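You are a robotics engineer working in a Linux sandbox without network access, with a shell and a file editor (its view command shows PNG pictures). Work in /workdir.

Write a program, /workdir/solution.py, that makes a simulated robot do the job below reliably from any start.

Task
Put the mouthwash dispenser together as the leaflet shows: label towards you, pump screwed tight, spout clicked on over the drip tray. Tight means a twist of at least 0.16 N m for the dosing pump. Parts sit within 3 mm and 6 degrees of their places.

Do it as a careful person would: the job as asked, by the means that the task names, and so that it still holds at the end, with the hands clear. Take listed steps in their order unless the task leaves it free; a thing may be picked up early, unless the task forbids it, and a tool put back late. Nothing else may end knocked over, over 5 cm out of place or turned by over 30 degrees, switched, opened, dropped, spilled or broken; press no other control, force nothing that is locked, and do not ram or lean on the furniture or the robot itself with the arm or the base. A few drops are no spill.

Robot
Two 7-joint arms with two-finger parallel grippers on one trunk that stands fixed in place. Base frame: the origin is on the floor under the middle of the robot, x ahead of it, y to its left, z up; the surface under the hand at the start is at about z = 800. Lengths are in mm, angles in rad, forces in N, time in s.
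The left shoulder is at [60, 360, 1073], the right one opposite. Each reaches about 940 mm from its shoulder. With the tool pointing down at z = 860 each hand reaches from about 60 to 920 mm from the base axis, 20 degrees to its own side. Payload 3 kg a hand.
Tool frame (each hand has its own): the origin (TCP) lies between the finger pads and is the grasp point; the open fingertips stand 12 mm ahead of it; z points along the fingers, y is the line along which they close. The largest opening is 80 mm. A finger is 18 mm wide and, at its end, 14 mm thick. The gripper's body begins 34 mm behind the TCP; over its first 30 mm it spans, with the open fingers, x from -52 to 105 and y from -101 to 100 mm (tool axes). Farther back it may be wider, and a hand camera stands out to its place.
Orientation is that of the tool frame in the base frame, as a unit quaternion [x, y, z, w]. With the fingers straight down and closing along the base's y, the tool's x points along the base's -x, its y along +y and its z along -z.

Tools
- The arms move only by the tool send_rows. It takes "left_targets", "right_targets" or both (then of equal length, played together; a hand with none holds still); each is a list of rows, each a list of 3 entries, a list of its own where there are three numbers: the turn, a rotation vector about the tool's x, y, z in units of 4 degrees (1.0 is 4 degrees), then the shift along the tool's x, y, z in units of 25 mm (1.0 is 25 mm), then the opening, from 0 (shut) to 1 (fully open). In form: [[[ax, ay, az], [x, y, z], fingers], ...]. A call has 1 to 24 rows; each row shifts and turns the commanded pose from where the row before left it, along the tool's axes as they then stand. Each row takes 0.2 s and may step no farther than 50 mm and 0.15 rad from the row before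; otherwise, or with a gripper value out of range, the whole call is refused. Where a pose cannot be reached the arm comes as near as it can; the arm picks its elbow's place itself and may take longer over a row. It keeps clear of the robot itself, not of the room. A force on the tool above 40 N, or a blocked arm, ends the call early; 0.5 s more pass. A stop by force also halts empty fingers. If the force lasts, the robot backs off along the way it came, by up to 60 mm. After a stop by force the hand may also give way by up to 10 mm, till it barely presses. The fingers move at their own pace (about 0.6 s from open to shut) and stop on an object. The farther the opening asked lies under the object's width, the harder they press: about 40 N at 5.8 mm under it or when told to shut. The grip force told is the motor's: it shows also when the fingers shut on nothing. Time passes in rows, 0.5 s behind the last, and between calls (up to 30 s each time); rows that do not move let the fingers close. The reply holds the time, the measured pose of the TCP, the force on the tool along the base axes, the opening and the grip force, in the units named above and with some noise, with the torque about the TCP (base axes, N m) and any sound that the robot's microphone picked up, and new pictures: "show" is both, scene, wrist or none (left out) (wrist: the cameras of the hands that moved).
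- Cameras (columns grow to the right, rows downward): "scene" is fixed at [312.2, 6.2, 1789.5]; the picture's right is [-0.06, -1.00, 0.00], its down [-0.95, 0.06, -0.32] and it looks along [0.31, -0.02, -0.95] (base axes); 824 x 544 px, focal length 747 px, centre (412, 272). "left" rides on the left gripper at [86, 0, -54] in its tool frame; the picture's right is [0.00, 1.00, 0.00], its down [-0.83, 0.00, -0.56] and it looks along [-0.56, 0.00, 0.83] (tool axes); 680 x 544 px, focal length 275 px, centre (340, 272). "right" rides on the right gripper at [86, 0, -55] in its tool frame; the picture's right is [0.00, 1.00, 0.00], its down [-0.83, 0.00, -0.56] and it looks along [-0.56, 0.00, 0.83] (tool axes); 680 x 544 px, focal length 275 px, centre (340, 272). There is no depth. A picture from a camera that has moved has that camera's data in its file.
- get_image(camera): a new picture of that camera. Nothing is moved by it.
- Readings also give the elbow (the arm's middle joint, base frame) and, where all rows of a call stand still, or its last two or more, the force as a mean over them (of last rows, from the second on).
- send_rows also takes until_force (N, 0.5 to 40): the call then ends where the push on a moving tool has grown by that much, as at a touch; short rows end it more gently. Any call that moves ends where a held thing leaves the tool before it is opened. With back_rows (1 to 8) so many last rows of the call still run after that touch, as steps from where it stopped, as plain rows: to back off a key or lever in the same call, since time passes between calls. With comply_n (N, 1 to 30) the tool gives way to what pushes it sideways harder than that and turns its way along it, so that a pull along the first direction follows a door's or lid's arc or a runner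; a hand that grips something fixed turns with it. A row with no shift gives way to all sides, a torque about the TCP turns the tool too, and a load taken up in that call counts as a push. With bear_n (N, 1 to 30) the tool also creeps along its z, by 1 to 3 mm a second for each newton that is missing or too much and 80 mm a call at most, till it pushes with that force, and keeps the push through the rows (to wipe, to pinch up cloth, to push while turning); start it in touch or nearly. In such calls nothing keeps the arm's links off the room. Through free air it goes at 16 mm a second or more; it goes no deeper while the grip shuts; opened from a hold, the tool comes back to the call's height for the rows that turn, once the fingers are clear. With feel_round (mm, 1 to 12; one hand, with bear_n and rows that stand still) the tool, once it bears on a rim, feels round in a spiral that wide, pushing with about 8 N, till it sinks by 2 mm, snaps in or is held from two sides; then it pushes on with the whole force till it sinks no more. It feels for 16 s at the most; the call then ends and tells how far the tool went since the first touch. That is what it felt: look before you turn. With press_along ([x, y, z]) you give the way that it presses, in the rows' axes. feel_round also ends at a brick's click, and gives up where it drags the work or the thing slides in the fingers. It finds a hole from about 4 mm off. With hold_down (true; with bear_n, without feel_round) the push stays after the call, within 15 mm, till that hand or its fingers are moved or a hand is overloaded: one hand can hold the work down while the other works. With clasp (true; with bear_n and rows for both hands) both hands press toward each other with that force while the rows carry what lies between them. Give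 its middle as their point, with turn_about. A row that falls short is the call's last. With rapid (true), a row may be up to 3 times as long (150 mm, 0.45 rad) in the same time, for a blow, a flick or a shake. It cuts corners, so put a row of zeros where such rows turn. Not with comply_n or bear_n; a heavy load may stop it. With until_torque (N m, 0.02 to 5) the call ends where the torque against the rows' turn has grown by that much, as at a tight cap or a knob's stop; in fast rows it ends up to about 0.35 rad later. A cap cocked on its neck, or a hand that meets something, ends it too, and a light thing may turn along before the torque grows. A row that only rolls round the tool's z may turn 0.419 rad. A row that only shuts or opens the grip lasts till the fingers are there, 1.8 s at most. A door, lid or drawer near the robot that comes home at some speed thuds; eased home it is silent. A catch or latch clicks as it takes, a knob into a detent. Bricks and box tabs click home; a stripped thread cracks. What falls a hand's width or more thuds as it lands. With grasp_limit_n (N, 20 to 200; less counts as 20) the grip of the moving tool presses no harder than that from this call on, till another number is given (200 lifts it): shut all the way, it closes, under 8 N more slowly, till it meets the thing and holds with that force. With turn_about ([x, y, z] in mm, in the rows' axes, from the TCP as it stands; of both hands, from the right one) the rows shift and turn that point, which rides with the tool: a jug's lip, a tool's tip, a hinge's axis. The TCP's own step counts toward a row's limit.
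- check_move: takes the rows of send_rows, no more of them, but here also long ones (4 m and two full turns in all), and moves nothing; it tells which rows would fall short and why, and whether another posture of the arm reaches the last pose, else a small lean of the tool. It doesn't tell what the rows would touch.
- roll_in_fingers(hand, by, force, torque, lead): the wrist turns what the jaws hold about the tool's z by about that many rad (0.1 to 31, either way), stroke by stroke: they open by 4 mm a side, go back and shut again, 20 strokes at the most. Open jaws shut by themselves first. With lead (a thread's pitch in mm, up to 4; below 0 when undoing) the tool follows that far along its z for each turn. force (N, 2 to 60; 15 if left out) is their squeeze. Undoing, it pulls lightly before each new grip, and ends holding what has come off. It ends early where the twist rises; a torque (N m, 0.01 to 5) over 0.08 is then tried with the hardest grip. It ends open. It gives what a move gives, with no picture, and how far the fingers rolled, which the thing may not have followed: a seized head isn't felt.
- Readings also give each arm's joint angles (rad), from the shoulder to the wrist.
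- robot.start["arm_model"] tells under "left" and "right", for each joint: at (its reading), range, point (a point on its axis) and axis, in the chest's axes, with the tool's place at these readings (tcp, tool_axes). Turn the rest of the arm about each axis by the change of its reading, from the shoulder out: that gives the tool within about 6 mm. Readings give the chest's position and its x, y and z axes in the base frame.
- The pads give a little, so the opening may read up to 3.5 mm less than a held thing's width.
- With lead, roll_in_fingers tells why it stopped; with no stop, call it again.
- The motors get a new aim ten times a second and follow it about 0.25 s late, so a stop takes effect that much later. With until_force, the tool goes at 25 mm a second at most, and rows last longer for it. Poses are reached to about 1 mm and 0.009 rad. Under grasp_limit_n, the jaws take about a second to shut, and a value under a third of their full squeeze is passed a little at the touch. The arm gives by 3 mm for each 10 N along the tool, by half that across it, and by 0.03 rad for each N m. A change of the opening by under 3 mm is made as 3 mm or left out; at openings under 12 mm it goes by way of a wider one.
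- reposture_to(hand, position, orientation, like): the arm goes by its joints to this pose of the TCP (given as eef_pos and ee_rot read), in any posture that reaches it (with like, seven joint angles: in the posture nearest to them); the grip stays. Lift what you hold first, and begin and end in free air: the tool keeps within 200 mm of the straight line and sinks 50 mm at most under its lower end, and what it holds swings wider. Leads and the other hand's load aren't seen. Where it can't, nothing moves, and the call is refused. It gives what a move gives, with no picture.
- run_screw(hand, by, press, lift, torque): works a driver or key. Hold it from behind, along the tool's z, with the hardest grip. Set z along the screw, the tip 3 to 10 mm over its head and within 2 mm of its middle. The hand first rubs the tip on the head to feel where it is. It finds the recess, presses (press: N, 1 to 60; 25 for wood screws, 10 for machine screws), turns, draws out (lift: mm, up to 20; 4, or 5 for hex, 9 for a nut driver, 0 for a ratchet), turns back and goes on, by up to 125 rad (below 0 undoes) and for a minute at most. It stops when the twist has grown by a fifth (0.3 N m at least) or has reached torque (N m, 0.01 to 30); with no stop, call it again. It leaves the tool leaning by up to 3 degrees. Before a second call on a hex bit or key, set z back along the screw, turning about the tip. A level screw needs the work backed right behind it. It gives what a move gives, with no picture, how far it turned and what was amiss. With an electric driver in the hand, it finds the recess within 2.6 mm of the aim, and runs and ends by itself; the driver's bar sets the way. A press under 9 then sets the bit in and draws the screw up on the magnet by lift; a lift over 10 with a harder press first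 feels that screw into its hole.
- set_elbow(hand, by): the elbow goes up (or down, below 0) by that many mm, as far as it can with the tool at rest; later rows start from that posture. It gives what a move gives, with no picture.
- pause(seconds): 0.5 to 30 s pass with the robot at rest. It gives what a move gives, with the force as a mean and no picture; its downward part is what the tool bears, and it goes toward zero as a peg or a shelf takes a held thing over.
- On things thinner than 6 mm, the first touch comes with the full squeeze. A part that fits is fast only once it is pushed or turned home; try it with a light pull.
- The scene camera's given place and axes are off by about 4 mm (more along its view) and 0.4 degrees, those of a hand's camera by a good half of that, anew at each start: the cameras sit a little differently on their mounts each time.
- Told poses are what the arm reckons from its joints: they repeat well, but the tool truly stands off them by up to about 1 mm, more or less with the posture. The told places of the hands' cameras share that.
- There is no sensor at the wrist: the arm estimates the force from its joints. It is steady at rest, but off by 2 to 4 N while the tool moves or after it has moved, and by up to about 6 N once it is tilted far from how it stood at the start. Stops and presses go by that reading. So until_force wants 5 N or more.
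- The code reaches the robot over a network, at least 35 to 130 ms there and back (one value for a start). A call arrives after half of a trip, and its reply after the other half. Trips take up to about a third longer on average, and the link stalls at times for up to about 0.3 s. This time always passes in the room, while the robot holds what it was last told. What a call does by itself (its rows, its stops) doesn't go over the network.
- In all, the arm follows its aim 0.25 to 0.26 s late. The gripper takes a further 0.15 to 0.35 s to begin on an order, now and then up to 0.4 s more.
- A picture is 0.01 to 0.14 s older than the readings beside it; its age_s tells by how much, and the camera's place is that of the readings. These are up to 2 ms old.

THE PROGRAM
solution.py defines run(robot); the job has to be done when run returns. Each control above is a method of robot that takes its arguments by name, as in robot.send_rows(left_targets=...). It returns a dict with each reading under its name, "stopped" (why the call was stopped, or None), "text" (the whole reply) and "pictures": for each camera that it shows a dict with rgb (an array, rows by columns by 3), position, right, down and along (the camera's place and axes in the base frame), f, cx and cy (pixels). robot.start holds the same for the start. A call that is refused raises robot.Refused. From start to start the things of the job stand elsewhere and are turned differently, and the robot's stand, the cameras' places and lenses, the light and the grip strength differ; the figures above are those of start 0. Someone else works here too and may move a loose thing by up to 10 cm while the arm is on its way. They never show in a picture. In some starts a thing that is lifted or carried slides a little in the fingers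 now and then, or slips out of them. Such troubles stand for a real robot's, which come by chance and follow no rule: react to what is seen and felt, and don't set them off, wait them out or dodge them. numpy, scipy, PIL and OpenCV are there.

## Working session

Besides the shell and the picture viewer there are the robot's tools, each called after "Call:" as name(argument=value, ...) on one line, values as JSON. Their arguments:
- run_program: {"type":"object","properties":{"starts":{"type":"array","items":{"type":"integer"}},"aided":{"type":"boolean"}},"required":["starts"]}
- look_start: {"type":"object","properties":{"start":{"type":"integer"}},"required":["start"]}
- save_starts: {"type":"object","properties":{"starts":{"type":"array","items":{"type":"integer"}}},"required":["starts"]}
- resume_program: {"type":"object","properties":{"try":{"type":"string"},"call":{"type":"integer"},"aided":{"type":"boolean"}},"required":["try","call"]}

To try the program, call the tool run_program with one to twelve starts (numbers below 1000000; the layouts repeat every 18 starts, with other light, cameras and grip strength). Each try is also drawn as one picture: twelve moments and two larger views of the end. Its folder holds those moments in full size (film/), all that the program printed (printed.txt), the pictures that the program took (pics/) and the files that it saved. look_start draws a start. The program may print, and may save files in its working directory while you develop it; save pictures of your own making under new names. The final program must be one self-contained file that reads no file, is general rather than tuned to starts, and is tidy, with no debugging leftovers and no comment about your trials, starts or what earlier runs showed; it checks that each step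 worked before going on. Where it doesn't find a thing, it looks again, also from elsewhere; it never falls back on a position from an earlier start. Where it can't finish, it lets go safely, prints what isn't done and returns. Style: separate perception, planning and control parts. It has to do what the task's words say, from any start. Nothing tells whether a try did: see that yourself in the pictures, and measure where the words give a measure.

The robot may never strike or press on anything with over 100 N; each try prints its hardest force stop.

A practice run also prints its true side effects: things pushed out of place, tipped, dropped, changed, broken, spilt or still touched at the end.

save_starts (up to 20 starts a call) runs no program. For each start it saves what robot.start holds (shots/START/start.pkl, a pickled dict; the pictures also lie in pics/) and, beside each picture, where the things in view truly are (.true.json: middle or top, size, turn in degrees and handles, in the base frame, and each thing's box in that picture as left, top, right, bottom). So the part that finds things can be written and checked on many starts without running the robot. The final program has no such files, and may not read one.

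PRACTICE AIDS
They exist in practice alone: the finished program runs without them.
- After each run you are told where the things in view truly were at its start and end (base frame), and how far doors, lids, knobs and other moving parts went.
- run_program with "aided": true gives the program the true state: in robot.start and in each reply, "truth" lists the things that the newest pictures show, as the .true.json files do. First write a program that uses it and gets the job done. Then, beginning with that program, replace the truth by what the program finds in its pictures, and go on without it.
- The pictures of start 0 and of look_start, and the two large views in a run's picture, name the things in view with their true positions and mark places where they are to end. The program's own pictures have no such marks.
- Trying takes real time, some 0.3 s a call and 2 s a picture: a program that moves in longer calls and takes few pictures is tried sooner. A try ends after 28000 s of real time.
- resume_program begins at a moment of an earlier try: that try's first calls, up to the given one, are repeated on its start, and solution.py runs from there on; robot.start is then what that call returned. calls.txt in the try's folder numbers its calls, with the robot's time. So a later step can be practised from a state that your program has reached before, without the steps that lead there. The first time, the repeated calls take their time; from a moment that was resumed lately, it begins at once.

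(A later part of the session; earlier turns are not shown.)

```bash
cd /workdir && cat src/d_scene.py
```

```text
# ======================================================================================
# Perception: what is where
# ======================================================================================

TABLE_HEIGHT = 800.0
WORK_AREA = np.array([270, 430])     # half sizes, round the board's middle
SPARE_SPOTS = [(-215, -110), (-215, 110), (-45, 205)]
CONVINCING, DOUBTFUL = 0.45, 0.33    # agreements from which a thing counts as found, and under which as gone

# How far a fit may move a thing: mm along x, y, z and rad about them. IN_JAWS is in the tool's axes.
LOOSE = (6, 6, 5, 0.2, 0.2, 0.2)
LEVEL = (6, 6, 1.5, 0.006, 0.006, 0.1)
IN_JAWS = (4, 1.5, 4, 0.1, 0.15, 0.1)


def mosaic(maps, unseen=0.0):
    """The weighted mean of (map, weight) pairs from several views."""
    values, weights = np.array(maps).transpose(1, 0, 2, 3)
    return (np.sum(values * weights, 0) + 0.04 * unseen) / (np.sum(weights, 0) + 0.04)


def canonical(kind, T):
    """Of the poses that look the same, a round thing's with its y level and a square one's with the least yaw."""
    if kind.symmetry == 0 and tilt_of(T) > 30 * DEG:
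        across = unit(np.cross(Z, T[:3, 2]))
        return pose(T[:3, 3], np.c_[np.cross(across, T[:3, 2]), across, T[:3, 2]])
    return T


class Scene:
    """Where the things of the job are, kept up to date from every new view."""

    def __init__(self):
        self.poses = {}                # a thing that is held or was never seen has none
        self.views = {}                # for each thing, the views that its pose rests on
        self.missing = {kind: [] for kind in (STAND, *PARTS)}   # things to be found, with the views since they went
        self.seated = []
        self.faces = np.zeros((4, 2))  # for each side of the bottle: how much of it looked pale, and how much was seen

    @property
    def board(self):
        return self.poses[BOARD]

    def obstacles(self, *but):
        boxes = SURROUNDINGS.at(self.board)
        for kind, T in self.poses.items():
            if kind not in but:
                boxes += kind.boxes.at(T)
        return boxes

    def covers(self, but):
        return [(HOLDER if kind is BOARD else kind.shape, T) for kind, T in self.poses.items() if kind is not but]

    def floor(self, place):
        on_board = (np.abs(carry(inverse(self.board), place)[:2]) < BOARD_HALF).all()
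        return self.board[2, 3] + BOARD_TOP * on_board

    def clearest(self, kind, T, views, count=4):
        """The views that would show the most of a thing at this pose."""
        shown = [view.edges(kind.shape, T, self.covers(kind)).lengths.sum() for view in views]
        return [views[k] for k in np.argsort(shown)[::-1][:count] if shown[k] > 60]

    def find_board(self, views):
        ground = level_grid((700, 0), (450, 650), 5.0, TABLE_HEIGHT + BOARD_TOP)
        flat = mosaic([from_above(view, BOARD.colour, ground) for view in views], unseen=0.5)
        response, yaws = likeness(flat, blob_filter(footprint(BOARD, 5.0), 2), np.arange(-60, 61, 4) * DEG)
        guesses = []
        for cell in peaks(response, ground, 2):
            poses = [upright((*ground[cell][:2], TABLE_HEIGHT), yaws[cell] + a * DEG) for a in range(-4, 5)]
            guesses += search(BOARD.shape, poses, grid(25, 5), views, grain=3, count=1)
        if not guesses:
            return False
        T, score = best_fit(BOARD, guesses, views, (10, 10, 3, 0.003, 0.003, 0.05))
        if score > 0.25:
            self.poses[BOARD] = T
        return BOARD in self.poses

    def calibrate(self, views):
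        """Finds where the cameras sit on the hands, from views of the stand and the board from several sides."""
        lenses, stand = list(dict.fromkeys(view.lens for view in views)), self.poses[STAND]
        stand = upright(np.r_[stand[:2, 3], self.board[2, 3] + BOARD_TOP], yaw_of(stand))
        rates, misses = [np.eye(3 + 3 * len(lenses)) / 6], [np.zeros(3 + 3 * len(lenses))]
        for view in self.clearest(STAND, stand, views, len(views)):
            seen_at, score = best_fit(STAND, nearby(STAND.shape, stand, view, (), 16), [view],
                                      (20, 20, 20, 0.006, 0.006, 0.03))
            if score > CONVINCING:
                rates.append(np.hstack([np.eye(3), *(-view.tool[:3, :3] * (view.lens is lens) for lens in lenses)]))
                misses.append(seen_at[:3, 3] - stand[:3, 3])
        shifts = np.linalg.lstsq(np.vstack(rates), np.concatenate(misses), rcond=None)[0].reshape(-1, 3)
        for lens, shift in zip(lenses, shifts[1:]):
            lens.mount = shifted(lens.mount, shift)
        stand = shifted(stand, shifts[0])
        board = Body(BOARD.shape, self.board, (10, 10, 3, 0.003, 0.003, 0.05))
        fit([board], views, (6, 4, 3, 2))
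        bodies = [Body(STAND.shape, stand, (10, 10, 3, 0.003, 0.003, 0.1)), board]
        fit(bodies, views, (2, 2, 1.5, 1.5, 1, 1, 1), lenses)
        self.poses[BOARD] = board.pose
        self.put(STAND, bodies[0].pose, self.clearest(STAND, bodies[0].pose, views, 3))

    def proposals(self, kind, views):
        """Places in the work area that look like the thing from above, the likeliest first."""
        cell = 1.0 if kind.slots else 2.0
        lying = resting(kind, kind.rests[0], self.board[:3, 3], self.board[2, 3] + BOARD_TOP)
        height = carry(lying, kind.slots[0][0] if kind.slots else kind.shape.middle)[2]
        ground = level_grid(self.board[:2, 3], WORK_AREA, cell, height)
        maps = [from_above(view, kind.colour, ground, self.covers(kind)) for view in views]
        image, yaws = footprint(kind, cell), np.arange(0, 360 / max(kind.symmetry, 1), 8) * DEG
        if kind.colour == "pale":
            outline, slack = contrast(image, 2), np.ones((int(14 / cell),) * 2)
            outline /= np.abs(outline).sum()
            yaws = yaws[yaws < np.pi] if kind.slots else yaws
            response = mosaic([(cv2.dilate(likeness(np.tanh(contrast(flat, 2) / 0.04) * (seen > 0), outline, yaws)[0],
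                                           slack), seen) for flat, seen in maps])
            response = cv2.GaussianBlur(response, (0, 0), 3 / cell)
        else:
            response = likeness(mosaic(maps), blob_filter(image, 6), yaws)[0]
        probes = np.tile(np.eye(4), (60 * 90, 1, 1))
        probes[:, :3, 3] = cv2.resize(ground, (60, 90)).reshape(-1, 3)
        probes[:, 2, 3] = self.board[2, 3] + 22
        free = Boxes.spanning((-np.ones(3), np.ones(3))).at(probes).gap(self.obstacles(kind), 2) > 1
        response *= cv2.resize(free.reshape(90, 60).astype(np.float32), response.shape[::-1]) ** 2
        return [ground[cell] for cell in peaks(response, ground, 4)]

    def examine(self, kind, place, rests, views):
        """The best pose for a thing that lies near a place in one of these ways, and its agreement."""
        yaws = np.arange(0, 360 / max(kind.symmetry, 1), 10) * DEG
        poses = [resting(kind, turn(Z * yaw) @ rest, place, self.floor(place)) for rest in rests for yaw in yaws]
        views, covers = self.clearest(kind, poses[0], views), self.covers(kind)
        if not views:
            return poses[0], 0.0
        guesses = []
        tilts = [np.zeros(3)] + [turn(Z * a * DEG) @ X * 12 * DEG for a in range(0, 360, 45)]
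        for T in search(kind.shape, poses, grid(0.45 * kind.shape.radius + 9, 3), views, covers, grain=2, count=2,
                        distinct=20):
            tilted = [nudged(T, np.r_[0, 0, 0, tilt + Z * a * DEG], kind.shape.middle)
                      for tilt in tilts for a in (-4, 4)]
            shifts = np.concatenate([grid(6, 2) + Z * rise for rise in (-8, -4, 0, 4, 8)])
            guesses += [T, *search(kind.shape, tilted, shifts, views, covers, grain=1, count=1)]
        return best_fit(kind, guesses, views, LOOSE, covers)

    def find(self, kind):
        """Searches the views for a missing thing, lying in the usual way or any other; tells whether it is found."""
        views = self.missing[kind][-8:]
        enough = CONVINCING + 0.1 * (len(views) < 2)
        places, results = self.proposals(kind, views), []
        for rests, place in itertools.product((kind.rests[:1], kind.rests[1:]), places):
            if rests and max((score for _, score in results), default=0) < CONVINCING + 0.15:
                results.append(self.examine(kind, place, rests, views))
        T, score = max(results, key=lambda result: result[1], default=(None, 0))
        if score < enough:
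            return False
        if kind is STAND:
            for part in self.seated:
                self.put(part, T @ inverse(self.poses[STAND]) @ self.poses[part])
        self.put(kind, T, self.clearest(kind, T, views, 3))
        if kind is BOTTLE:
            self.faces[:] = 0
            for view in views:
                self.read_label(view)
        return True

    def put(self, kind, T, views=()):
        self.poses[kind], self.views[kind] = canonical(kind, T), list(views)
        self.missing.pop(kind, None)

    def lose(self, kind, views=()):
        """Marks a thing as missing; its last pose is still kept clear of."""
        self.missing[kind] = list(views)
        if kind in self.seated:
            self.seated.remove(kind)

    def disturb(self, *kinds):
        """These things may have been nudged: earlier views no longer count for them."""
        for kind in kinds:
            self.views[kind] = []

    def observe(self, view):
        for views in self.missing.values():
            views.append(view)
        for kind in (STAND, *PARTS):
            if kind in self.poses and kind not in self.missing:
                self.track(kind, view)
        if BOTTLE in self.poses and BOTTLE not in self.missing:
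            self.read_label(view)

    def track(self, kind, view):
        """Refines a thing's pose by a new view, or notices that it has gone."""
        T, covers = self.poses[kind], self.covers(kind)
        eye = view.camera[:3, 3]
        shown = len(view.edges(kind.shape, T, covers).points) / len(kind.shape.showing(carry(inverse(T), eye)))
        fixed = kind is STAND or kind in self.seated
        if shown < (0.3 if fixed else 0.6) or np.linalg.norm(carry(T, kind.shape.middle) - eye) > 280:
            return
        leeway = LEVEL if fixed else LOOSE
        seen_at, score = best_fit(kind, nearby(kind.shape, T, view, covers), [view], leeway, covers)
        if score < DOUBTFUL:
            if kind not in self.seated:
                self.lose(kind, [view])
                self.find(kind)
            return
        views = self.clearest(kind, T, [*self.views[kind], view], 3)
        if len(views) > 1 and score < 1.6 * (agreement(kind, T, [view], covers) or 0) + 0.25:
            self.put(kind, best_fit(kind, [T, seen_at], views, leeway, covers)[0], views)
        else:
            self.put(kind, seen_at, [view])

    def in_jaws(self, kind, expected, view):
        """A held thing's pose in the tool frame, or None if the view doesn't show it there."""
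        axes, covers = view.tool[:3, :3], self.covers(kind)
        guesses = [view.tool @ expected]
        for reach, swings in ((6, range(-9, 10, 3)), (20, range(-60, 61, 6))):
            poses = [view.tool @ pose(rot=tipped(Y, swing)) @ expected for swing in swings]
            guesses += search(kind.shape, poses, grid(reach, reach / 6, axes.T[::2]), [view], covers, 0.7, 2)
            T, score = best_fit(kind, guesses, [view], IN_JAWS, covers, axes)
            if score > CONVINCING + 0.1:
                break
        return inverse(view.tool) @ T if score > DOUBTFUL else None

    def read_label(self, view):
        """Notes which sides of the bottle look pale, and turns its pose so that the label is on its -x side."""
        for k in range(4):
            T = self.poses[BOTTLE] @ upright((0, 0, 0), k * np.pi / 2)
            points = carry(T, LABEL)
            facing = np.dot(unit(points.mean(0) - view.camera[:3, 3]), T[:3, 0])
            columns, rows = view.project(points[view.sees(points, self.covers(BOTTLE))])[0].round().astype(int).T
            if facing > 0.25:
                self.faces[k] += facing * np.array([np.sum(view.features[rows, columns, 1] > -0.25), len(rows)])
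        k = self.label_side()
        if k:
            self.poses[BOTTLE] = self.poses[BOTTLE] @ upright((0, 0, 0), k * np.pi / 2)
            self.faces = np.roll(self.faces, -k, axis=0)

    def label_side(self):
        """The side of the bottle that carries the label, or None while that is unclear."""
        pale, seen = self.faces.T
        share = np.where(seen > 4, pale / np.maximum(seen, 1), np.nan)
        labelled, bare = np.flatnonzero(share > 0.5), np.flatnonzero(share < 0.25)
        if len(labelled) == 1:
            return labelled[0]
        return 6 - bare.sum() if len(bare) == 3 else None

    def seats(self, kind):
        """The poses in which a part may be set into the dispenser; the pump's are before it is screwed down."""
        parent, offset = SEATS[kind]
        place, yaw = carry(self.poses[parent], offset), yaw_of(self.poses[STAND])
        if kind is GRATE:
            yaw += wrap(yaw_of(self.poses[TRAY]) - yaw, np.pi / 2)
        turns = {TRAY: range(0, 360, 90), PUMP: range(0, 360, 15), SPOUT: [-90]}.get(kind, [0])
        return [upright(place + Z * THREAD_LENGTH * (kind is PUMP), yaw + a * DEG) for a in turns]

    def off_seat(self, kind, T):
        """How far a pose is from the part's seat: sideways, upwards, and the angle."""
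        seat = min(self.seats(kind), key=lambda seat: apart(seat, T)[1])
        offset = carry(T, kind.shape.middle) - carry(seat, kind.shape.middle)
        return np.linalg.norm(offset[:2]), offset[2], apart(seat, T)[1] if kind.symmetry else tilt_of(T)

    def spare_places(self, kind):
        """Poses in which a part could be left lying in the usual way, well clear of everything."""
        obstacles, poses = self.obstacles(kind), []
        for spot in SPARE_SPOTS:
            place = carry(self.board, (*spot, 0))
            poses += [resting(kind, turn(Z * a * DEG) @ kind.rests[0], place, self.floor(place))
                      for a in range(0, 360, 30)]
        lifted = np.array([shifted(T, Z * 30) for T in poses])
        return [T for T, low, high in zip(poses, kind.boxes.at(np.array(poses)).gap(obstacles),
                                          kind.boxes.at(lifted).gap(obstacles)) if low > -1.5 and high > 24]
```

```bash
cd /workdir && cat src/e_planning.py
```

```text
# ======================================================================================
# Planning: reach, grips, destinations and routes
# ======================================================================================

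DOWN = np.diag([-1.0, 1.0, -1.0])
ROW_SHIFT, ROW_TURN = 32.0, 0.14
JAW_ROOM = 10.0           # how much wider than a thing the jaws stand on their way to it
MOST_LEAN = 66 * DEG
REGRIP_COST = 9.0


def pointing_down(position, yaw=0.0, lean=0.0):
    """A tool pose; a positive lean turns the fingers towards the camera's side."""
    return pose(position, turn(Z * yaw) @ turn(Y * lean) @ DOWN)


def drawn_back(T, distance):
    return T @ pose((0, 0, -distance))


def heading(T):
    """The turn of a tool about the vertical, whatever its lean."""
    return np.arctan2(-T[..., 1, 0] - T[..., 0, 1], T[..., 1, 1] - T[..., 0, 0])


class Arm:
    """An arm's kinematics, from the robot's own model of it."""

    def __init__(self, hand, start):
        model = start["arm_model"][hand]
        chest = pose(start["chest position"], np.array(start["chest axes"], float).T)
        self.hand, self.side = hand, 1 if hand == "left" else -1
        self.at, self.limits = np.array(model["at"], float), np.array(model["range"], float)
        self.limits[3, 0] = 0.65  # an elbow straighter than this is at full stretch
        self.points, self.axes = carry(chest, model["point"]), unit(model["axis"]) @ chest[:3, :3].T
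        self.tool = chest @ pose(model["tcp"], Rotation.from_matrix(np.array(model["tool_axes"]).T).as_matrix())
        self.home = pointing_down((self.points[0, 0] + 330, self.points[0, 1] * 1.1, 1100), -self.side * 30 * DEG)

    def forward(self, angles):
        """Tool poses, joint points and joint axes for rows of joint angles."""
        T, points, axes = np.tile(np.eye(4), (len(angles), 1, 1)), [], []
        for point, axis, change in zip(self.points, self.axes, (angles - self.at).T):
            points.append(T[:, :3, :3] @ point + T[:, :3, 3])
            axes.append(T[:, :3, :3] @ axis)
            joint = np.tile(np.eye(4), (len(angles), 1, 1))
            joint[:, :3, :3] = Rotation.from_rotvec(change[:, None] * axis).as_matrix()
            joint[:, :3, 3] = point - joint[:, :3, :3] @ point
            T = T @ joint
        return T @ self.tool, np.stack(points, 1), np.stack(axes, 1)

    def bearing(self, T):
        offset = T[..., :2, 3] - self.points[0, :2]
        return np.arctan2(offset[..., 1], offset[..., 0])

    def plain_heading(self, T, last_joint):
        """The heading, in whole turns, that a tool pointing straight down at this place would have."""
        return (heading(self.tool) + self.bearing(T) - self.bearing(self.tool)
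                + np.sign(self.axes[6, 2]) * (last_joint - self.at[6]))

    def winding(self, T, last_joint):
        """The tool's heading counted in whole turns, as the last joint makes it."""
        plain = self.plain_heading(T, last_joint)
        return plain + wrap(heading(T) - plain)

    def solve(self, tools):
        """Joint angles with the elbow up for tool poses, and which of these poses they reach."""
        angles = np.tile([0, 0.3, 0, 1.8, 0, 1.0, self.limits[6].mean()], (len(tools), 1))
        angles[:, 0] = np.sign(self.axes[0, 2]) * self.bearing(tools)
        angles[:, 6] += np.sign(self.axes[6, 2]) * wrap(heading(tools) - self.plain_heading(tools, angles[:, 6]))
        for _ in range(22):
            reached, points, axes = self.forward(angles)
            miss = np.c_[(tools[:, :3, 3] - reached[:, :3, 3]) / 400,
                         turn_vector(tools[:, :3, :3] @ reached[:, :3, :3].transpose(0, 2, 1))]
            rates = np.concatenate([np.cross(axes, reached[:, None, :3, 3] - points) / 400, axes], 2)
            drift = np.zeros_like(angles)
            drift[:, 2] = -0.5 * angles[:, 2]
            spread = rates.transpose(0, 2, 1)
            step = drift + (rates @ np.linalg.solve(spread @ rates + 1e-3 * np.eye(6),
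                                                    miss[..., None] - spread @ drift[..., None]))[..., 0]
            step *= np.minimum(1, 0.4 / (np.abs(step).max(1, keepdims=True) + 1e-9))
            angles = np.clip(angles + step, *self.limits.T)
        return angles, np.abs(miss).max(1) < 0.005

    def strain(self, tools, obstacles):
        """The cost of holding the tool at these poses; endless where the arm can't or would touch something."""
        if not len(tools):
            return np.zeros(0)
        angles, reached = self.solve(tools)
        room = np.minimum(angles - self.limits[:, 0], self.limits[:, 1] - angles)
        _, points, axes = self.forward(angles)
        wrist, forearm, across = points[:, 5], points[:, 3] - points[:, 5], axes[:, 5]
        centres = np.stack([wrist + share * forearm + side * across
                            for share, side in ((0, 0), (0, 75), (0, -75), (0.3, 55), (0.3, -55), (0.6, 0))], 1)
        links = Boxes(centres, np.tile(np.eye(3), (*centres.shape[:2], 1, 1)), np.full((6, 3), 52.0))
        fine = reached & (room.min(1) > 0.1) & (links.gap(obstacles) > 8)
        return np.where(fine, np.sum((np.maximum(0.4 - room, 0) / 0.2) ** 2, 1), np.inf)


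@dataclass(eq=False)
class Grip:
    tool: np.ndarray      # the tool's pose in the thing's frame
    width: float
    cost: float = 0.0
    seats: bool = True    # whether it is firm enough to seat the thing with

    @property
    def opening(self):
        return min(self.width + JAW_ROOM, FULL_OPENING)


def pinches(spots, yaws, leans, width, cost=0.0, frame=np.eye(4)):
    """Grips from above whose fingertips reach down to the given spots, at each yaw and lean (degrees)."""
    grips = []
    for spot, yaw, lean in itertools.product(spots, np.array(yaws) * DEG, np.array(leans) * DEG):
        fingertip_depth = 12 * np.cos(lean) + 9 * abs(np.sin(lean))
        grips.append(Grip(frame @ pointing_down(spot + fingertip_depth * Z, yaw, lean), width, cost + abs(lean)))
    return grips


def make_grips():
    square, both = (0, 90, 180, 270), (0, 180)
    slight, wide = (0, -12, 12, -24, 24), (0, -12, 12, -24, 24, -36, 36, -48, 48)

    tray = pinches([(0, 0, 8)], square, wide, 55.5)
    for yaw in square:
        tray += pinches([(0, 26.4, 8)], both, slight, 3, 4, upright((0, 0, 0), yaw * DEG))

    grate = pinches([(20.9, 0, 8.8)], (90, 270), wide, 2.6) + pinches([(20.9, 0, 8.8)], both, wide, 24, 4)

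    bottle = [Grip(pointing_down((0, 0, 84 - 24 * (lean / 90) ** 2), yaw * DEG, lean * DEG), 51.5)
              for yaw in square for lean in range(-90, 91, 15)]
    bottle += pinches([(0, 0, 98)], range(0, 360, 30), (0, -20, 20), 26.5, 2)

    pump = [Grip(drawn_back(pointing_down((0, 0, 96.5), (half_turn + roll) * DEG, sign * slant * DEG), back), 35.4,
                 abs(roll) / 10 + (sign > 0) * 0.5 + (back - 2) / 4)
            for half_turn, sign in ((0, -1), (180, 1)) for slant in range(30, 121, 10)
            for roll, back in ((0, 2), (0, 7), (12, 7), (-12, 7))]
    for roll in (0, -15, 15):
        lying = pose(rot=tipped(Z, roll) @ tipped(Y, -90))
        for half_turn, sign in ((0, 1), (180, -1)):
            pump += pinches([(72, 0, -7)], [half_turn], sign * np.array([20, 5, -10, -25, -40]), 16.2, 5, lying)
        pump += pinches([(40, 0, -5), (22, 0, -4)], both, wide, 5.2, 8, lying)

    fan = [half_turn + yaw for half_turn in both for yaw in (0, -19, 19, -38, 38)]
    spout = pinches([(0, 0, 5)], fan, slight, 29.5) + pinches([(0, 0, 10)], fan, wide, 29.5, 1)
    for grip in spout:
        grip.cost += 2 * abs(grip.tool[0, 1])
    spout += pinches([(32, 0, 9), (45, 0, 10), (58, 0, 10.5)], both, wide, 10.2, 6)
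    for grip in pump + spout:
        grip.seats = grip.width > 20
    return {TRAY: tray, GRATE: grate, BOTTLE: bottle, PUMP: pump, SPOUT: spout}


GRIPS = make_grips()


def visit_cost(arm, tools, openings, obstacles):
    """The cost of bringing the open hand to each of these poses and away again; endless where it can't be."""
    lean = np.arccos(np.clip(-tools[:, 2, 2], -1, 1))
    cost = np.where(lean < MOST_LEAN, (lean / (32 * DEG)) ** 2, np.inf)
    for back in (0, 12, 25, 45, 70):
        for opening in np.unique(openings):
            k = np.flatnonzero(np.isfinite(cost) & (openings == opening))
            there = drawn_back(tools[k], back)
            body = HAND_BOXES.at(there).gap(obstacles)
            fingers = finger_boxes(opening).at(there).gap(obstacles)
            crowding = (np.maximum(14 - body, 0) / 6) ** 2 + (np.maximum(4 - fingers, 0) / 2.5) ** 2
            cost[k] += np.where((body > 3.5) & (fingers > 0.9), crowding / (1 + back / 10), np.inf)
    for back in (0, 70):
        k = np.flatnonzero(np.isfinite(cost))
        cost[k] += arm.strain(drawn_back(tools[k], back), obstacles) / (1 + back / 70)
    return cost


def cost_table(arm, places, grips, obstacles):
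    """The cost of each grip (columns) on a thing at each place (rows)."""
    if not len(places) or not grips:
        return np.full((len(places), len(grips)), np.inf)
    tools = np.array(places)[:, None] @ np.array([grip.tool for grip in grips])
    openings = np.tile([grip.opening for grip in grips], len(places))
    return visit_cost(arm, tools.reshape(-1, 4, 4), openings, obstacles).reshape(len(places), len(grips))


@dataclass(eq=False)
class Hold:
    arm: Arm
    grip: Grip
    tool: np.ndarray      # the tool's pose in the thing's frame before the jaws shut
    opening: float
    cost: float


# Tighter and skewed ways onto a grip, as (turn of the tool, jaw room); a light thing lines up as the jaws shut.
MAKESHIFTS = [(np.eye(4), 6.0)] + [
    (pose(rot=tipped(X, cant) @ tipped(Z, skew)), JAW_ROOM + 4)
    for cant, skew in ((0, 20), (0, -20), (14, 0), (-14, 0), (14, 14), (14, -14), (-14, 14), (-14, -14))]


def holds_on(kind, T, arms, obstacles, thorough=True):
    """The holds with which a thing can be taken where it lies."""
    def tried(ways, penalty):
        trials = [(grip, grip.tool @ skew, min(grip.width + room, FULL_OPENING))
                  for grip in GRIPS[kind] for skew, room in ways]
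        _, tools, openings = map(np.array, zip(*trials))
        return [Hold(arm, *trial, trial[0].cost + cost + penalty) for arm in arms
                for trial, cost in zip(trials, visit_cost(arm, T @ tools, openings, obstacles)) if np.isfinite(cost)]

    holds = tried([(np.eye(4), JAW_ROOM)], 0)
    if thorough and min((hold.cost for hold in holds), default=np.inf) > REGRIP_COST:
        holds += tried(MAKESHIFTS, 6)
    return sorted(holds, key=lambda hold: hold.cost)


@dataclass
class Transfer:
    hold: Hold
    goal: np.ndarray
    seating: bool         # whether the goal is the seat, or a place to take a new grip at
    cost: float


def transfers(kind, holds, seats, spare_places, arms, obstacles):
    """Ways to get a thing onto its seat, the cheapest first; some begin by setting it down for a new grip."""
    def onward(places, extra, seating):
        found = []
        for arm in arms:
            own = [hold for hold in holds if hold.arm is arm and (hold.grip.seats or not seating)][:60]
            table = cost_table(arm, places, [hold.grip for hold in own], obstacles) + np.reshape(extra, (-1, 1))
            found += [Transfer(hold, places[k], seating, hold.cost + column[k]) for hold, column in zip(own, table.T)
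                      for k in np.argsort(column)[:3] if np.isfinite(column[k])]
        return found

    options = onward(seats, np.zeros(len(seats)), True)
    if min((option.cost for option in options), default=np.inf) > REGRIP_COST:
        places, grips = spare_places(), [grip for grip in GRIPS[kind] if grip.seats and grip.cost < 1.5]
        at_places = np.hstack([cost_table(arm, places, grips, obstacles) for arm in arms])
        at_seat = np.hstack([cost_table(arm, seats, grips, obstacles) for arm in arms]).min(0)
        to_go = (at_places + at_seat + np.tile([grip.cost for grip in grips], len(arms))).min(1, initial=np.inf)
        options += onward(places, np.minimum(to_go, 2 * REGRIP_COST) + REGRIP_COST, False)
    return sorted(options, key=lambda option: option.cost)


def vantages(arm, eye, target, distance, yaw, lean, boxes, obstacles):
    """Tool poses from which the camera has the target in clear view, the nearest to the yaw and lean first."""
    sight = eye + distance * tipped(Y, -20) @ Z
    changes = np.array(list(itertools.product(range(-180, 180, 15), range(-30, 31, 10)))) * DEG - (0, lean)
    tools = np.array([pointing_down(target, yaw + a, lean + b) @ pose(-sight) for a, b in changes])
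    cost = arm.strain(tools, obstacles) + np.sum((changes / (20 * DEG, 15 * DEG)) ** 2, 1)
    cost[boxes.at(tools).gap(obstacles) < 20] = np.inf
    return [(cost[k], tools[k]) for k in np.argsort(cost)[:6] if np.isfinite(cost[k])]


def sweep(A, B, heading_change=None, shift=ROW_SHIFT):
    """Poses one row apart from A (left out) to B; the heading changes the short way unless told otherwise."""
    def lean_of(T):
        return turn_vector(turn_between(-Z, T[:3, 2]))

    if heading_change is None:
        heading_change = wrap(heading(B) - heading(A))
    lean, lean_change = lean_of(A), lean_of(B) - lean_of(A)
    angle = np.hypot(np.linalg.norm(lean_change), heading_change) * 1.2
    count = int(max(np.linalg.norm(B[:3, 3] - A[:3, 3]) / shift, angle / ROW_TURN)) + 1
    shares = np.arange(1, count + 1)[:, None] / count
    poses = np.tile(np.eye(4), (count, 1, 1))
    poses[:, :3, 3] = A[:3, 3] + shares * (B[:3, 3] - A[:3, 3])
    poses[:, :3, :3] = (Rotation.from_rotvec(lean + shares * lean_change)
                        * Rotation.from_rotvec(Z * (heading(A) + shares * heading_change))).as_matrix() @ DOWN
    return poses


def routes(arm, start, last_joint, goal, boxes, obstacles):
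    """Clear ways to a tool pose, the best first; each is a list of legs, (pose to go to, change of heading)."""
    change = arm.winding(goal, arm.solve(goal[None])[0][0, 6]) - arm.winding(start, last_joint)
    ways = []
    for leave, arrive in itertools.product((0, 70), repeat=2):
        a, b = drawn_back(start, leave), drawn_back(goal, arrive)
        ways.append([a, a, b, b, goal])
        for rise, near, far in itertools.product((0, 25, 50, 90, 140), (0, 90), (0, 90)):
            top = max(a[2, 3], b[2, 3]) + rise
            ways.append([a, shifted(a, (-near, 0, top - a[2, 3])), shifted(b, (-far, 0, top - b[2, 3])), b, goal])
    lengths = [sum(apart(a, b)[0] for a, b in zip([start, *way], way)) for way in ways]
    end_gaps = boxes.at(np.array([start, goal])).gap(obstacles)
    found = []
    for k in np.argsort(lengths):
        if len(found) >= 3 and lengths[k] > min(cost for cost, _ in found):
            break
        steps = [(a, b, angle) for a, b, angle in zip([start, *ways[k]], ways[k], (0, 0, change, 0, 0))
                 if apart(a, b)[0] > 0.01 or angle]
        poses = np.concatenate([start[None], *(sweep(*step, shift=8) for step in steps)])
        gaps = boxes.at(poses).gap(obstacles)
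        from_ends = np.linalg.norm(poses[:, None, :3, 3] - (start[:3, 3], goal[:3, 3]), axis=2)
        needed = np.minimum(4, (end_gaps - 1.5 + 0.04 * from_ends).min(1))
        wanted = np.minimum(20, (end_gaps + 0.5 * from_ends).min(1))
        if (gaps >= needed).all() and np.isfinite(arm.strain(poses[from_ends.min(1) > 20][::4], obstacles)).all():
            shortfall = np.maximum(wanted - gaps, 0)
            found.append((lengths[k] + 20 * shortfall.max() + shortfall.sum(), [step[1:] for step in steps]))
    return [legs for _, legs in sorted(found, key=lambda item: item[0])]
```

```bash
cd /workdir && cat src/f_control.py src/g_task.py | head -c 29000
```

```text
# ======================================================================================
# Control: one hand's moves, grip and looks
# ======================================================================================

TURN_UNIT, SHIFT_UNIT, MOST_ROWS = 4 * DEG, 25.0, 24
TOUCH = 6.0               # N
STIFFNESS = 1.6           # N for each mm that the hand is told to go into something


class Setback(Exception):
    """A step didn't work out. The scene is looked at again and the step is planned anew."""


class Hand:
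    def __init__(self, robot, name):
        self.robot, self.name, self.reply = robot, name, robot.start
        self.arm = Arm(name, robot.start)
        self.lens = Lens(inverse(self.tool) @ camera_pose(robot.start["pictures"][name]))
        self.opening = FULL_OPENING

    def reading(self, what):
        return np.array(self.reply[f"{self.name}_{what}"], float)

    @property
    def tool(self):
        return pose(self.reading("eef_pos"), Rotation.from_quat(self.reading("ee_rot")).as_matrix())

    @property
    def width(self):
        return float(self.reading("gripper_width"))

    @property
    def boxes(self):
        return HAND_BOXES + finger_boxes(max(self.width, self.opening))

    def rows(self, poses):
        steps = [inverse(A) @ B for A, B in zip([self.tool, *poses], poses)]
        return [[(turn_vector(step[:3, :3]) / TURN_UNIT).tolist(), (step[:3, 3] / SHIFT_UNIT).tolist(),
                 self.opening / FULL_OPENING] for step in steps]

    def send(self, poses, **options):
        """Plays one row for each pose; tells why the hand was stopped, or None."""
        rows = self.rows(poses)
        for first in range(0, len(rows), MOST_ROWS):
            self.reply = self.robot.send_rows(**{f"{self.name}_targets": rows[first:first + MOST_ROWS]}, **options)
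            if self.reply["stopped"]:
                break
        return self.reply["stopped"]

    def reaches(self, poses):
        """Whether the robot says that the hand can follow these poses."""
        sample = [poses[k] for k in np.unique(np.linspace(0, len(poses) - 1, MOST_ROWS).round().astype(int))]
        return "fall short" not in self.robot.check_move(**{f"{self.name}_targets": self.rows(sample)})["text"]

    def path(self, legs, shift=ROW_SHIFT):
        """The poses of a route's rows, with a halt at the end of each leg."""
        poses = [self.tool]
        for goal, heading_change in legs:
            poses += [*sweep(poses[-1], goal, heading_change, shift), goal]
        return poses[1:]

    def follow(self, poses):
        stopped = self.send(poses)
        if stopped:
            raise Setback(f"the {self.name} hand was stopped: {stopped}")
        distance, angle = apart(self.tool, poses[-1])
        if distance > 5 or angle > 3 * DEG:
            raise Setback(f"the {self.name} hand fell short by {distance:.0f} mm")

    def move(self, goal, shift=12.0):
        self.follow(self.path([(goal, None)], shift))

    def settle(self, goal):
        """Makes up for what a move has left of the way."""
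        for _ in range(3):
            distance, angle = apart(self.tool, goal)
            if distance < 0.25 and angle < 0.3 * DEG:
                break
            self.move(goal)

    def feel(self, goal, shift=4.0, force=TOUCH):
        """Moves slowly towards the goal; tells whether it touched something."""
        return bool(self.send(self.path([(goal, None)], shift), until_force=force))

    def press(self, most):
        """Pushes straight down, harder and harder, till something snaps; tells whether it did."""
        snapped, pushed = False, 0.0
        while not snapped and self.reading("ft_force")[2] < most and pushed < 1.5 * most / STIFFNESS:
            step = 2.5 if self.reading("ft_force")[2] < 12 else 1.2
            stopped = self.send([shifted(self.tool, -Z * step)] * 3)
            snapped, pushed = "heard" in self.reply, pushed + step
            if stopped:
                return snapped
        self.send(self.path([(shifted(self.tool, Z * max(self.reading("ft_force")[2], 0) / STIFFNESS), None)], 5))
        return snapped

    def screw(self, turns, torque):
        """Rolls what is between the jaws clockwise; tells whether the twist rose to the torque."""
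        self.reply = self.robot.roll_in_fingers(hand=self.name, by=turns * 2 * np.pi, force=15, torque=torque,
                                                lead=THREAD_PITCH)
        self.opening = self.width
        return "torque asked for" in (self.reply["stopped"] or "")

    def jaws(self, opening):
        self.opening = float(np.clip(opening, 0, FULL_OPENING))
        self.send([self.tool])

    def view(self):
        return View(self.reply["pictures"][self.name], self.reading("eef_pos"), self.width, self.lens)

    def look(self):
        self.send([self.tool], show="wrist")
        return self.view()


# ======================================================================================
# The job
# ======================================================================================

SCREW_TORQUE = 0.3        # N m; well over what counts as tight, and well under what turns the stand
CLICK_FORCE = 34.0        # N at the most
EMPTY = 0.8               # mm; jaws that read less hold nothing
MOST_SETBACKS = 30

# Heights over its seat at which a part halts to be lined up; the first is clear of the seat's rim.
HALTS = {TRAY: (17,), GRATE: (16,), BOTTLE: (39,), PUMP: (110, 46), SPOUT: (20,)}
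# How high over its seat a part may stand and count as set in; the spout sinks further as it clicks.
SEATED_WITHIN = {TRAY: 2.2, GRATE: 2.5, BOTTLE: 2.5, PUMP: 2.5, SPOUT: 4.0}

# Looks at the work area by the left hand, mirrored for the right: target on the board, distance, yaw, lean.
SURVEY = [((0, 170), 270, 0, 10), ((0, 110), 270, 80, 20), ((-40, 20), 230, -20, -25), ((0, 150), 260, -85, 0)]


@dataclass
class Load:
    kind: Kind
    hand: Hand
    in_jaws: np.ndarray   # the thing's pose in the tool frame
    firm: bool            # whether the grip is good enough to seat it with

    @property
    def pose(self):
        return self.hand.tool @ self.in_jaws

    def tool_for(self, T):
        return T @ inverse(self.in_jaws)


class Job:
    def __init__(self, robot):
        self.hands = [Hand(robot, name) for name in ("left", "right")]
        self.arms = [hand.arm for hand in self.hands]
        self.scene = Scene()
        self.load = None
        self.tight = self.clicked = False
        self.failed = []      # tool poses that didn't work out

    def hand_of(self, arm):
        return self.hands[self.arms.index(arm)]

    # ---- moving and looking ----

    def obstacles(self):
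        obstacles = self.scene.obstacles()
        if any(kind not in self.scene.poses and not (self.load and self.load.kind is kind) for kind in PARTS[:3]):
            obstacles += Boxes.spanning(((*-WORK_AREA, 0), (*WORK_AREA, 125))).at(self.scene.board)
        return obstacles

    def travel(self, hand, goal, onward=()):
        """Takes a hand to a pose on a clear way, if it can get there and on to the further poses."""
        for other in self.hands:
            if other is not hand and goal is not hand.arm.home:
                self.park(other)
        boxes = hand.boxes + self.load.kind.boxes.at(self.load.in_jaws) if self.load else hand.boxes
        for legs in routes(hand.arm, hand.tool, hand.reading("joint angles")[6], goal, boxes, self.obstacles())[:3]:
            path = hand.path(legs) or [goal]
            if hand.reaches([*path, *onward]):
                hand.follow(path)
                return True
        return False

    def park(self, hand):
        if apart(hand.tool, hand.arm.home)[0] > 20 and not self.travel(hand, hand.arm.home):
            raise Setback(f"the {hand.name} hand has no clear way back")

    def look(self, hand):
        view = hand.look()
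        if self.load:
            self.check_grip()
            in_jaws = self.scene.in_jaws(self.load.kind, self.load.in_jaws, view)
            if in_jaws is None:
                raise Setback(f"the {self.load.kind.name} can't be made out in the jaws")
            self.load.in_jaws = in_jaws
            view.covers.append((self.load.kind.shape, view.tool @ in_jaws))
        self.scene.observe(view)
        return view

    def look_at(self, hands, target, distance, yaw, lean):
        """A view of the target from about this side, or None if no hand can get there."""
        options = [(cost + apart(hand.tool, T)[0] / 200, hand, T) for hand in hands for cost, T in
                   vantages(hand.arm, hand.lens.mount[:3, 3], target, distance, yaw, lean, hand.boxes, self.obstacles())]
        for _, hand, T in sorted(options, key=lambda option: option[0]):
            if self.travel(hand, T):
                return self.look(hand)
        return None

    def look_round(self):
        views = []
        for hand in sorted(self.hands, key=lambda hand: -apart(hand.tool, hand.arm.home)[0]):
            hand.opening, side = FULL_OPENING, hand.arm.side
            for (x, y), distance, yaw, lean in SURVEY:
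                target = carry(self.scene.board, (x, side * y, 20))
                views.append(self.look_at([hand], target, distance, side * yaw * DEG, lean * DEG))
        return [view for view in views if view]

    def survey(self):
        """Finds the board and the stand, and calibrates the cameras on them."""
        scene = self.scene
        if BOARD not in scene.poses and not scene.find_board([hand.view() for hand in self.hands]):
            for hand in self.hands:
                hand.move(shifted(hand.arm.home, (120, -hand.arm.side * 150, 60)), ROW_SHIFT)
            if not scene.find_board([hand.look() for hand in self.hands]):
                raise Setback("the work board is not in sight")
        views = self.look_round()
        if not scene.find(STAND):
            raise Setback("the stand is not in sight")
        scene.calibrate(views)

    def locate(self, kind):
        """Makes sure that a thing's pose is known, looking again from other sides as need be."""
        scene = self.scene
        if kind not in scene.missing or len(scene.missing[kind]) > 1 and scene.find(kind):
            return
        if kind in scene.poses:
            place = carry(scene.poses[kind], kind.shape.middle)
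            for yaw in (0, 80, -80):
                self.look_at(self.hands, np.r_[place[:2], scene.floor(place)], 250, yaw * DEG, 10 * DEG)
                if len(scene.missing[kind]) > 1 and scene.find(kind):
                    return
        self.look_round()
        if not scene.find(kind):
            raise Setback(f"the {kind.name} is not in sight")

    def find_label(self):
        scene = self.scene
        for _ in range(4):
            if scene.label_side() is not None or BOTTLE in scene.missing:
                break
            T = scene.poses[BOTTLE] @ upright((0, 0, 0), np.argmin(scene.faces[:, 1]) * np.pi / 2)
            self.look_at(self.hands, carry(T, LABEL.mean(0)), 200, np.arctan2(T[1, 0], T[0, 0]), -25 * DEG)
        if scene.label_side() is None:
            raise Setback("the bottle's label is not in sight")

    # ---- taking and carrying ----

    def plan(self, kind, holds):
        scene = self.scene
        options = transfers(kind, holds, scene.seats(kind), lambda: scene.spare_places(kind), self.arms,
                            scene.obstacles(kind))
        return sorted(options, key=lambda option: option.cost + self.misgiving(option.goal @ option.hold.grip.tool))

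    def misgiving(self, tool):
        """An extra cost for tool poses like those that didn't work out."""
        return sum(6 for other in self.failed if apart(tool, other)[0] < 12 and apart(tool, other)[1] < 9 * DEG)

    def take(self, kind):
        scene = self.scene
        self.locate(kind)
        if kind is BOTTLE:
            self.find_label()
        planned_for = scene.poses[kind]
        holds = holds_on(kind, planned_for, self.arms, scene.obstacles(kind))
        for hold in holds:
            hold.cost += self.misgiving(planned_for @ hold.tool)
        for hold in list(dict.fromkeys(option.hold for option in self.plan(kind, holds)))[:6]:
            hand, tool = self.hand_of(hold.arm), planned_for @ hold.tool
            hand.opening = hold.opening
            self.failed.append(tool)
            if self.travel(hand, drawn_back(tool, 70), [tool]):
                break
        else:
            raise Setback(f"the hand can't get at the {kind.name}")
        self.close_in(hand, kind, hold.tool, planned_for)
        hand.jaws(0)
        if not -4 < hand.width - hold.grip.width < 3 or hand.width < EMPTY:
            self.let_go(hand, hold.opening)
            scene.lose(kind)
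            raise Setback(f"the jaws missed the {kind.name}")
        self.failed.pop()
        self.load = Load(kind, hand, inverse(hold.grip.tool), hold.grip.seats)
        del scene.poses[kind]
        self.lift()
        self.look(hand)

    def close_in(self, hand, kind, grasp, planned_for):
        """Brings the open jaws round a thing, looking on the way; `grasp` is the tool's pose in the thing's frame."""
        scene = self.scene
        for back in (30, 0):
            self.look(hand)
            tool = scene.poses[kind] @ grasp
            distance, angle = apart(tool, planned_for @ grasp)
            if kind in scene.missing or distance > 8 or angle > 12 * DEG:
                self.failed.pop()
                raise Setback(f"the {kind.name} is not where it was")
            if back:
                hand.move(drawn_back(tool, back))
        hand.settle(drawn_back(tool, 30))
        if hand.feel(tool, 5.0, TOUCH + 2) and apart(hand.tool, tool)[0] > 3:
            hand.move(drawn_back(hand.tool, 50))
            scene.disturb(kind)
            raise Setback(f"the fingers touched something on their way to the {kind.name}")

    def lift(self):
        """Raises the load clear of where it lay, straight up or back along the fingers, whichever has more room."""
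        hand, start = self.load.hand, self.load.hand.tool
        boxes, obstacles = hand.boxes + self.load.kind.boxes.at(self.load.in_jaws), self.obstacles()
        height = HALTS[self.load.kind][0] if self.scene.off_seat(self.load.kind, self.load.pose)[0] < 8 else 18
        ends = [shifted(start, Z * height), drawn_back(start, height / max(-start[2, 2], 0.5))]
        hand.move(max(ends, key=lambda end: boxes.at(sweep(start, end, shift=3)).gap(obstacles).sum()), 8.0)

    def check_grip(self):
        load = self.load
        if load.hand.width < EMPTY:
            self.load = None
            place = carry(load.pose, load.kind.shape.middle)
            self.scene.put(load.kind, resting(load.kind, load.kind.rests[0], place, self.scene.floor(place)))
            self.scene.lose(load.kind)
            raise Setback(f"the {load.kind.name} slipped out of the jaws")

    def let_go(self, hand, opening):
        hand.jaws(opening)
        hand.move(drawn_back(hand.tool, 60))

    def deliver(self):
        """Takes the load to its seat, or to a spare place if it needs another grip first."""
        load = self.load
        grip = Grip(inverse(load.in_jaws), load.hand.width, seats=load.firm)
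        for option in self.plan(load.kind, [Hold(load.hand.arm, grip, grip.tool, grip.opening, 0)])[:6]:
            tool = option.goal @ grip.tool
            self.failed.append(tool)
            height = HALTS[load.kind][0] if option.seating else 14
            if self.travel(load.hand, shifted(tool, Z * height), [tool, drawn_back(tool, 60)]):
                (self.seat if option.seating else self.set_down)(option.goal)
                self.failed.pop()
                return
        raise Setback(f"there is no way to put the {load.kind.name} down")

    def line_up(self, goal, height):
        """Holds the load this high over where `goal()` says, looking till it is there."""
        hand = self.load.hand
        for _ in range(4):
            self.look(hand)
            tool = shifted(self.load.tool_for(goal()), Z * height)
            distance, angle = apart(hand.tool, tool)
            if distance > 25 or angle > 20 * DEG:
                raise Setback(f"the {self.load.kind.name} is no longer lined up")
            hand.settle(tool)
            if distance < 1.2 and angle < 1.5 * DEG:
                break

    def release(self):
        """Opens the jaws, backs off, and looks how the thing lies."""
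        load, scene = self.load, self.scene
        self.check_grip()
        scene.put(load.kind, load.pose)
        self.load = None
        self.let_go(load.hand, load.hand.width + JAW_ROOM)
        self.look(load.hand)

    def set_down(self, goal):
        load = self.load
        self.look(load.hand)
        load.hand.move(shifted(load.tool_for(goal), Z * 12))
        load.hand.feel(shifted(load.tool_for(goal), -Z * 3))
        self.release()

    def seat(self, planned):
        load, hand, scene, kind = self.load, self.load.hand, self.scene, self.load.kind

        def goal():
            if STAND in scene.missing:
                raise Setback("the stand is not where it was")
            seat = min(scene.seats(kind), key=lambda seat: apart(seat, planned)[1])
            return seat if kind.symmetry else pose(seat[:3, 3], turn_between(load.pose[:3, 2], Z) @ load.pose[:3, :3])

        scene.disturb(STAND, *scene.seated)
        for height in HALTS[kind]:
            if height < HALTS[kind][0] and hand.feel(shifted(load.tool_for(goal()), Z * height), 5.0):
                break
            self.line_up(goal, height)
        else:
            hand.feel(shifted(load.tool_for(goal()), -Z * 2.5), 3.0)
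        self.check_grip()
        scene.disturb(STAND, *scene.seated)
        if scene.off_seat(kind, load.pose)[1] > SEATED_WITHIN[kind]:
            hand.move(shifted(hand.tool, Z * (goal()[2, 3] + HALTS[kind][0] - load.pose[2, 3])), 8.0)
            self.failed.pop()
            raise Setback(f"the {kind.name} didn't go in")
        if kind is SPOUT:
            self.clicked = hand.press(CLICK_FORCE)
        self.release()
        self.check_seat(kind)

    def check_seat(self, kind):
        scene = self.scene
        if kind not in scene.missing:
            sideways, upwards, angle = scene.off_seat(kind, scene.poses[kind])
            if sideways < 2.2 and upwards < SEATED_WITHIN[kind] and angle < 4.5 * DEG:
                scene.seated.append(kind)
                return
        raise Setback(f"the {kind.name} doesn't sit right")

    def tighten(self):
        """Screws the pump down from above till the twist has risen, and checks that it has sunk."""
        scene = self.scene
        grips = [Grip(pointing_down((0, 0, 99), a * DEG), 37.5) for a in range(0, 360, 15)]
        planned_for = upright(scene.poses[PUMP][:3, 3])
        options = [(cost + abs(arm.solve((planned_for @ grip.tool)[None])[0][0, 6] - arm.limits[6].mean()), arm, grip)
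                   for arm in self.arms
                   for grip, cost in zip(grips, cost_table(arm, [planned_for], grips, scene.obstacles(PUMP))[0])
                   if np.isfinite(cost)]
        for _, arm, grip in sorted(options, key=lambda option: option[0])[:6]:
            hand, tool = self.hand_of(arm), planned_for @ grip.tool
            hand.opening = grip.opening
            if self.travel(hand, drawn_back(tool, 50), [tool]):
                break
        else:
            raise Setback("the hand can't get at the pump's collar")
        scene.disturb(STAND, *scene.seated)
        self.look(hand)
        tool = upright(carry(scene.poses[PUMP], (0, 0, 96.5)) - Z * 96.5) @ grip.tool
        if STAND in scene.missing or apart(tool, hand.tool)[0] > 58:
            raise Setback("the dispenser is not where it was")
        hand.settle(drawn_back(tool, 32))
        if hand.feel(tool, 5.0, TOUCH + 2):
            hand.move(drawn_back(tool, 50))
            raise Setback("the fingers touched the pump on their way to its collar")
        risen = hand.screw(2.6, SCREW_TORQUE) or hand.screw(1, SCREW_TORQUE)
        scene.put(PUMP, shifted(scene.poses[PUMP], Z * (hand.tool[2, 3] - tool[2, 3])))
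        self.let_go(hand, grip.opening)
        scene.disturb(STAND, *scene.seated)
        scene.seated.remove(PUMP)
        self.look(hand)
        self.check_seat(PUMP)
        self.tight = risen and scene.off_seat(PUMP, scene.poses[PUMP])[1] < 1.8 - THREAD_LENGTH
        if not self.tight:
            raise Setback("the pump is not screwed down yet")

    # ---- the whole ----

    def undone(self):
        steps = [f"the {kind.name} is not in its place" for kind in PARTS if kind not in self.scene.seated]
        return steps + ["the pump is not tight"] * (not self.tight) + ["the spout is not clicked on"] * (not self.clicked)

    def step(self):
        scene = self.scene
        if self.load:
            self.check_grip()
            return self.deliver()
        if STAND not in scene.poses:
            return self.survey()
        for kind in (STAND, BOTTLE, TRAY, SPOUT, GRATE, PUMP):
            self.locate(kind)
        if PUMP in scene.seated and not self.tight:
            return self.tighten()
        return self.take(next(kind for kind in PARTS if kind not in scene.seated))

    def work(self):
        setbacks = 0
        while setbacks < MOST_SETBACKS and len(self.scene.seated) < len(PARTS):
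            try:
                self.step()
            except Setback as setback:
                setbacks += 1
                print(f"Setback: {setback}.")
        for hand in self.hands:
            self.park(hand)


def run(robot):
    job = Job(robot)
    job.work()
    undone = job.undone()
    print("Not done: " + "; ".join(undone) + "." if undone else "The dispenser is put together.")
```

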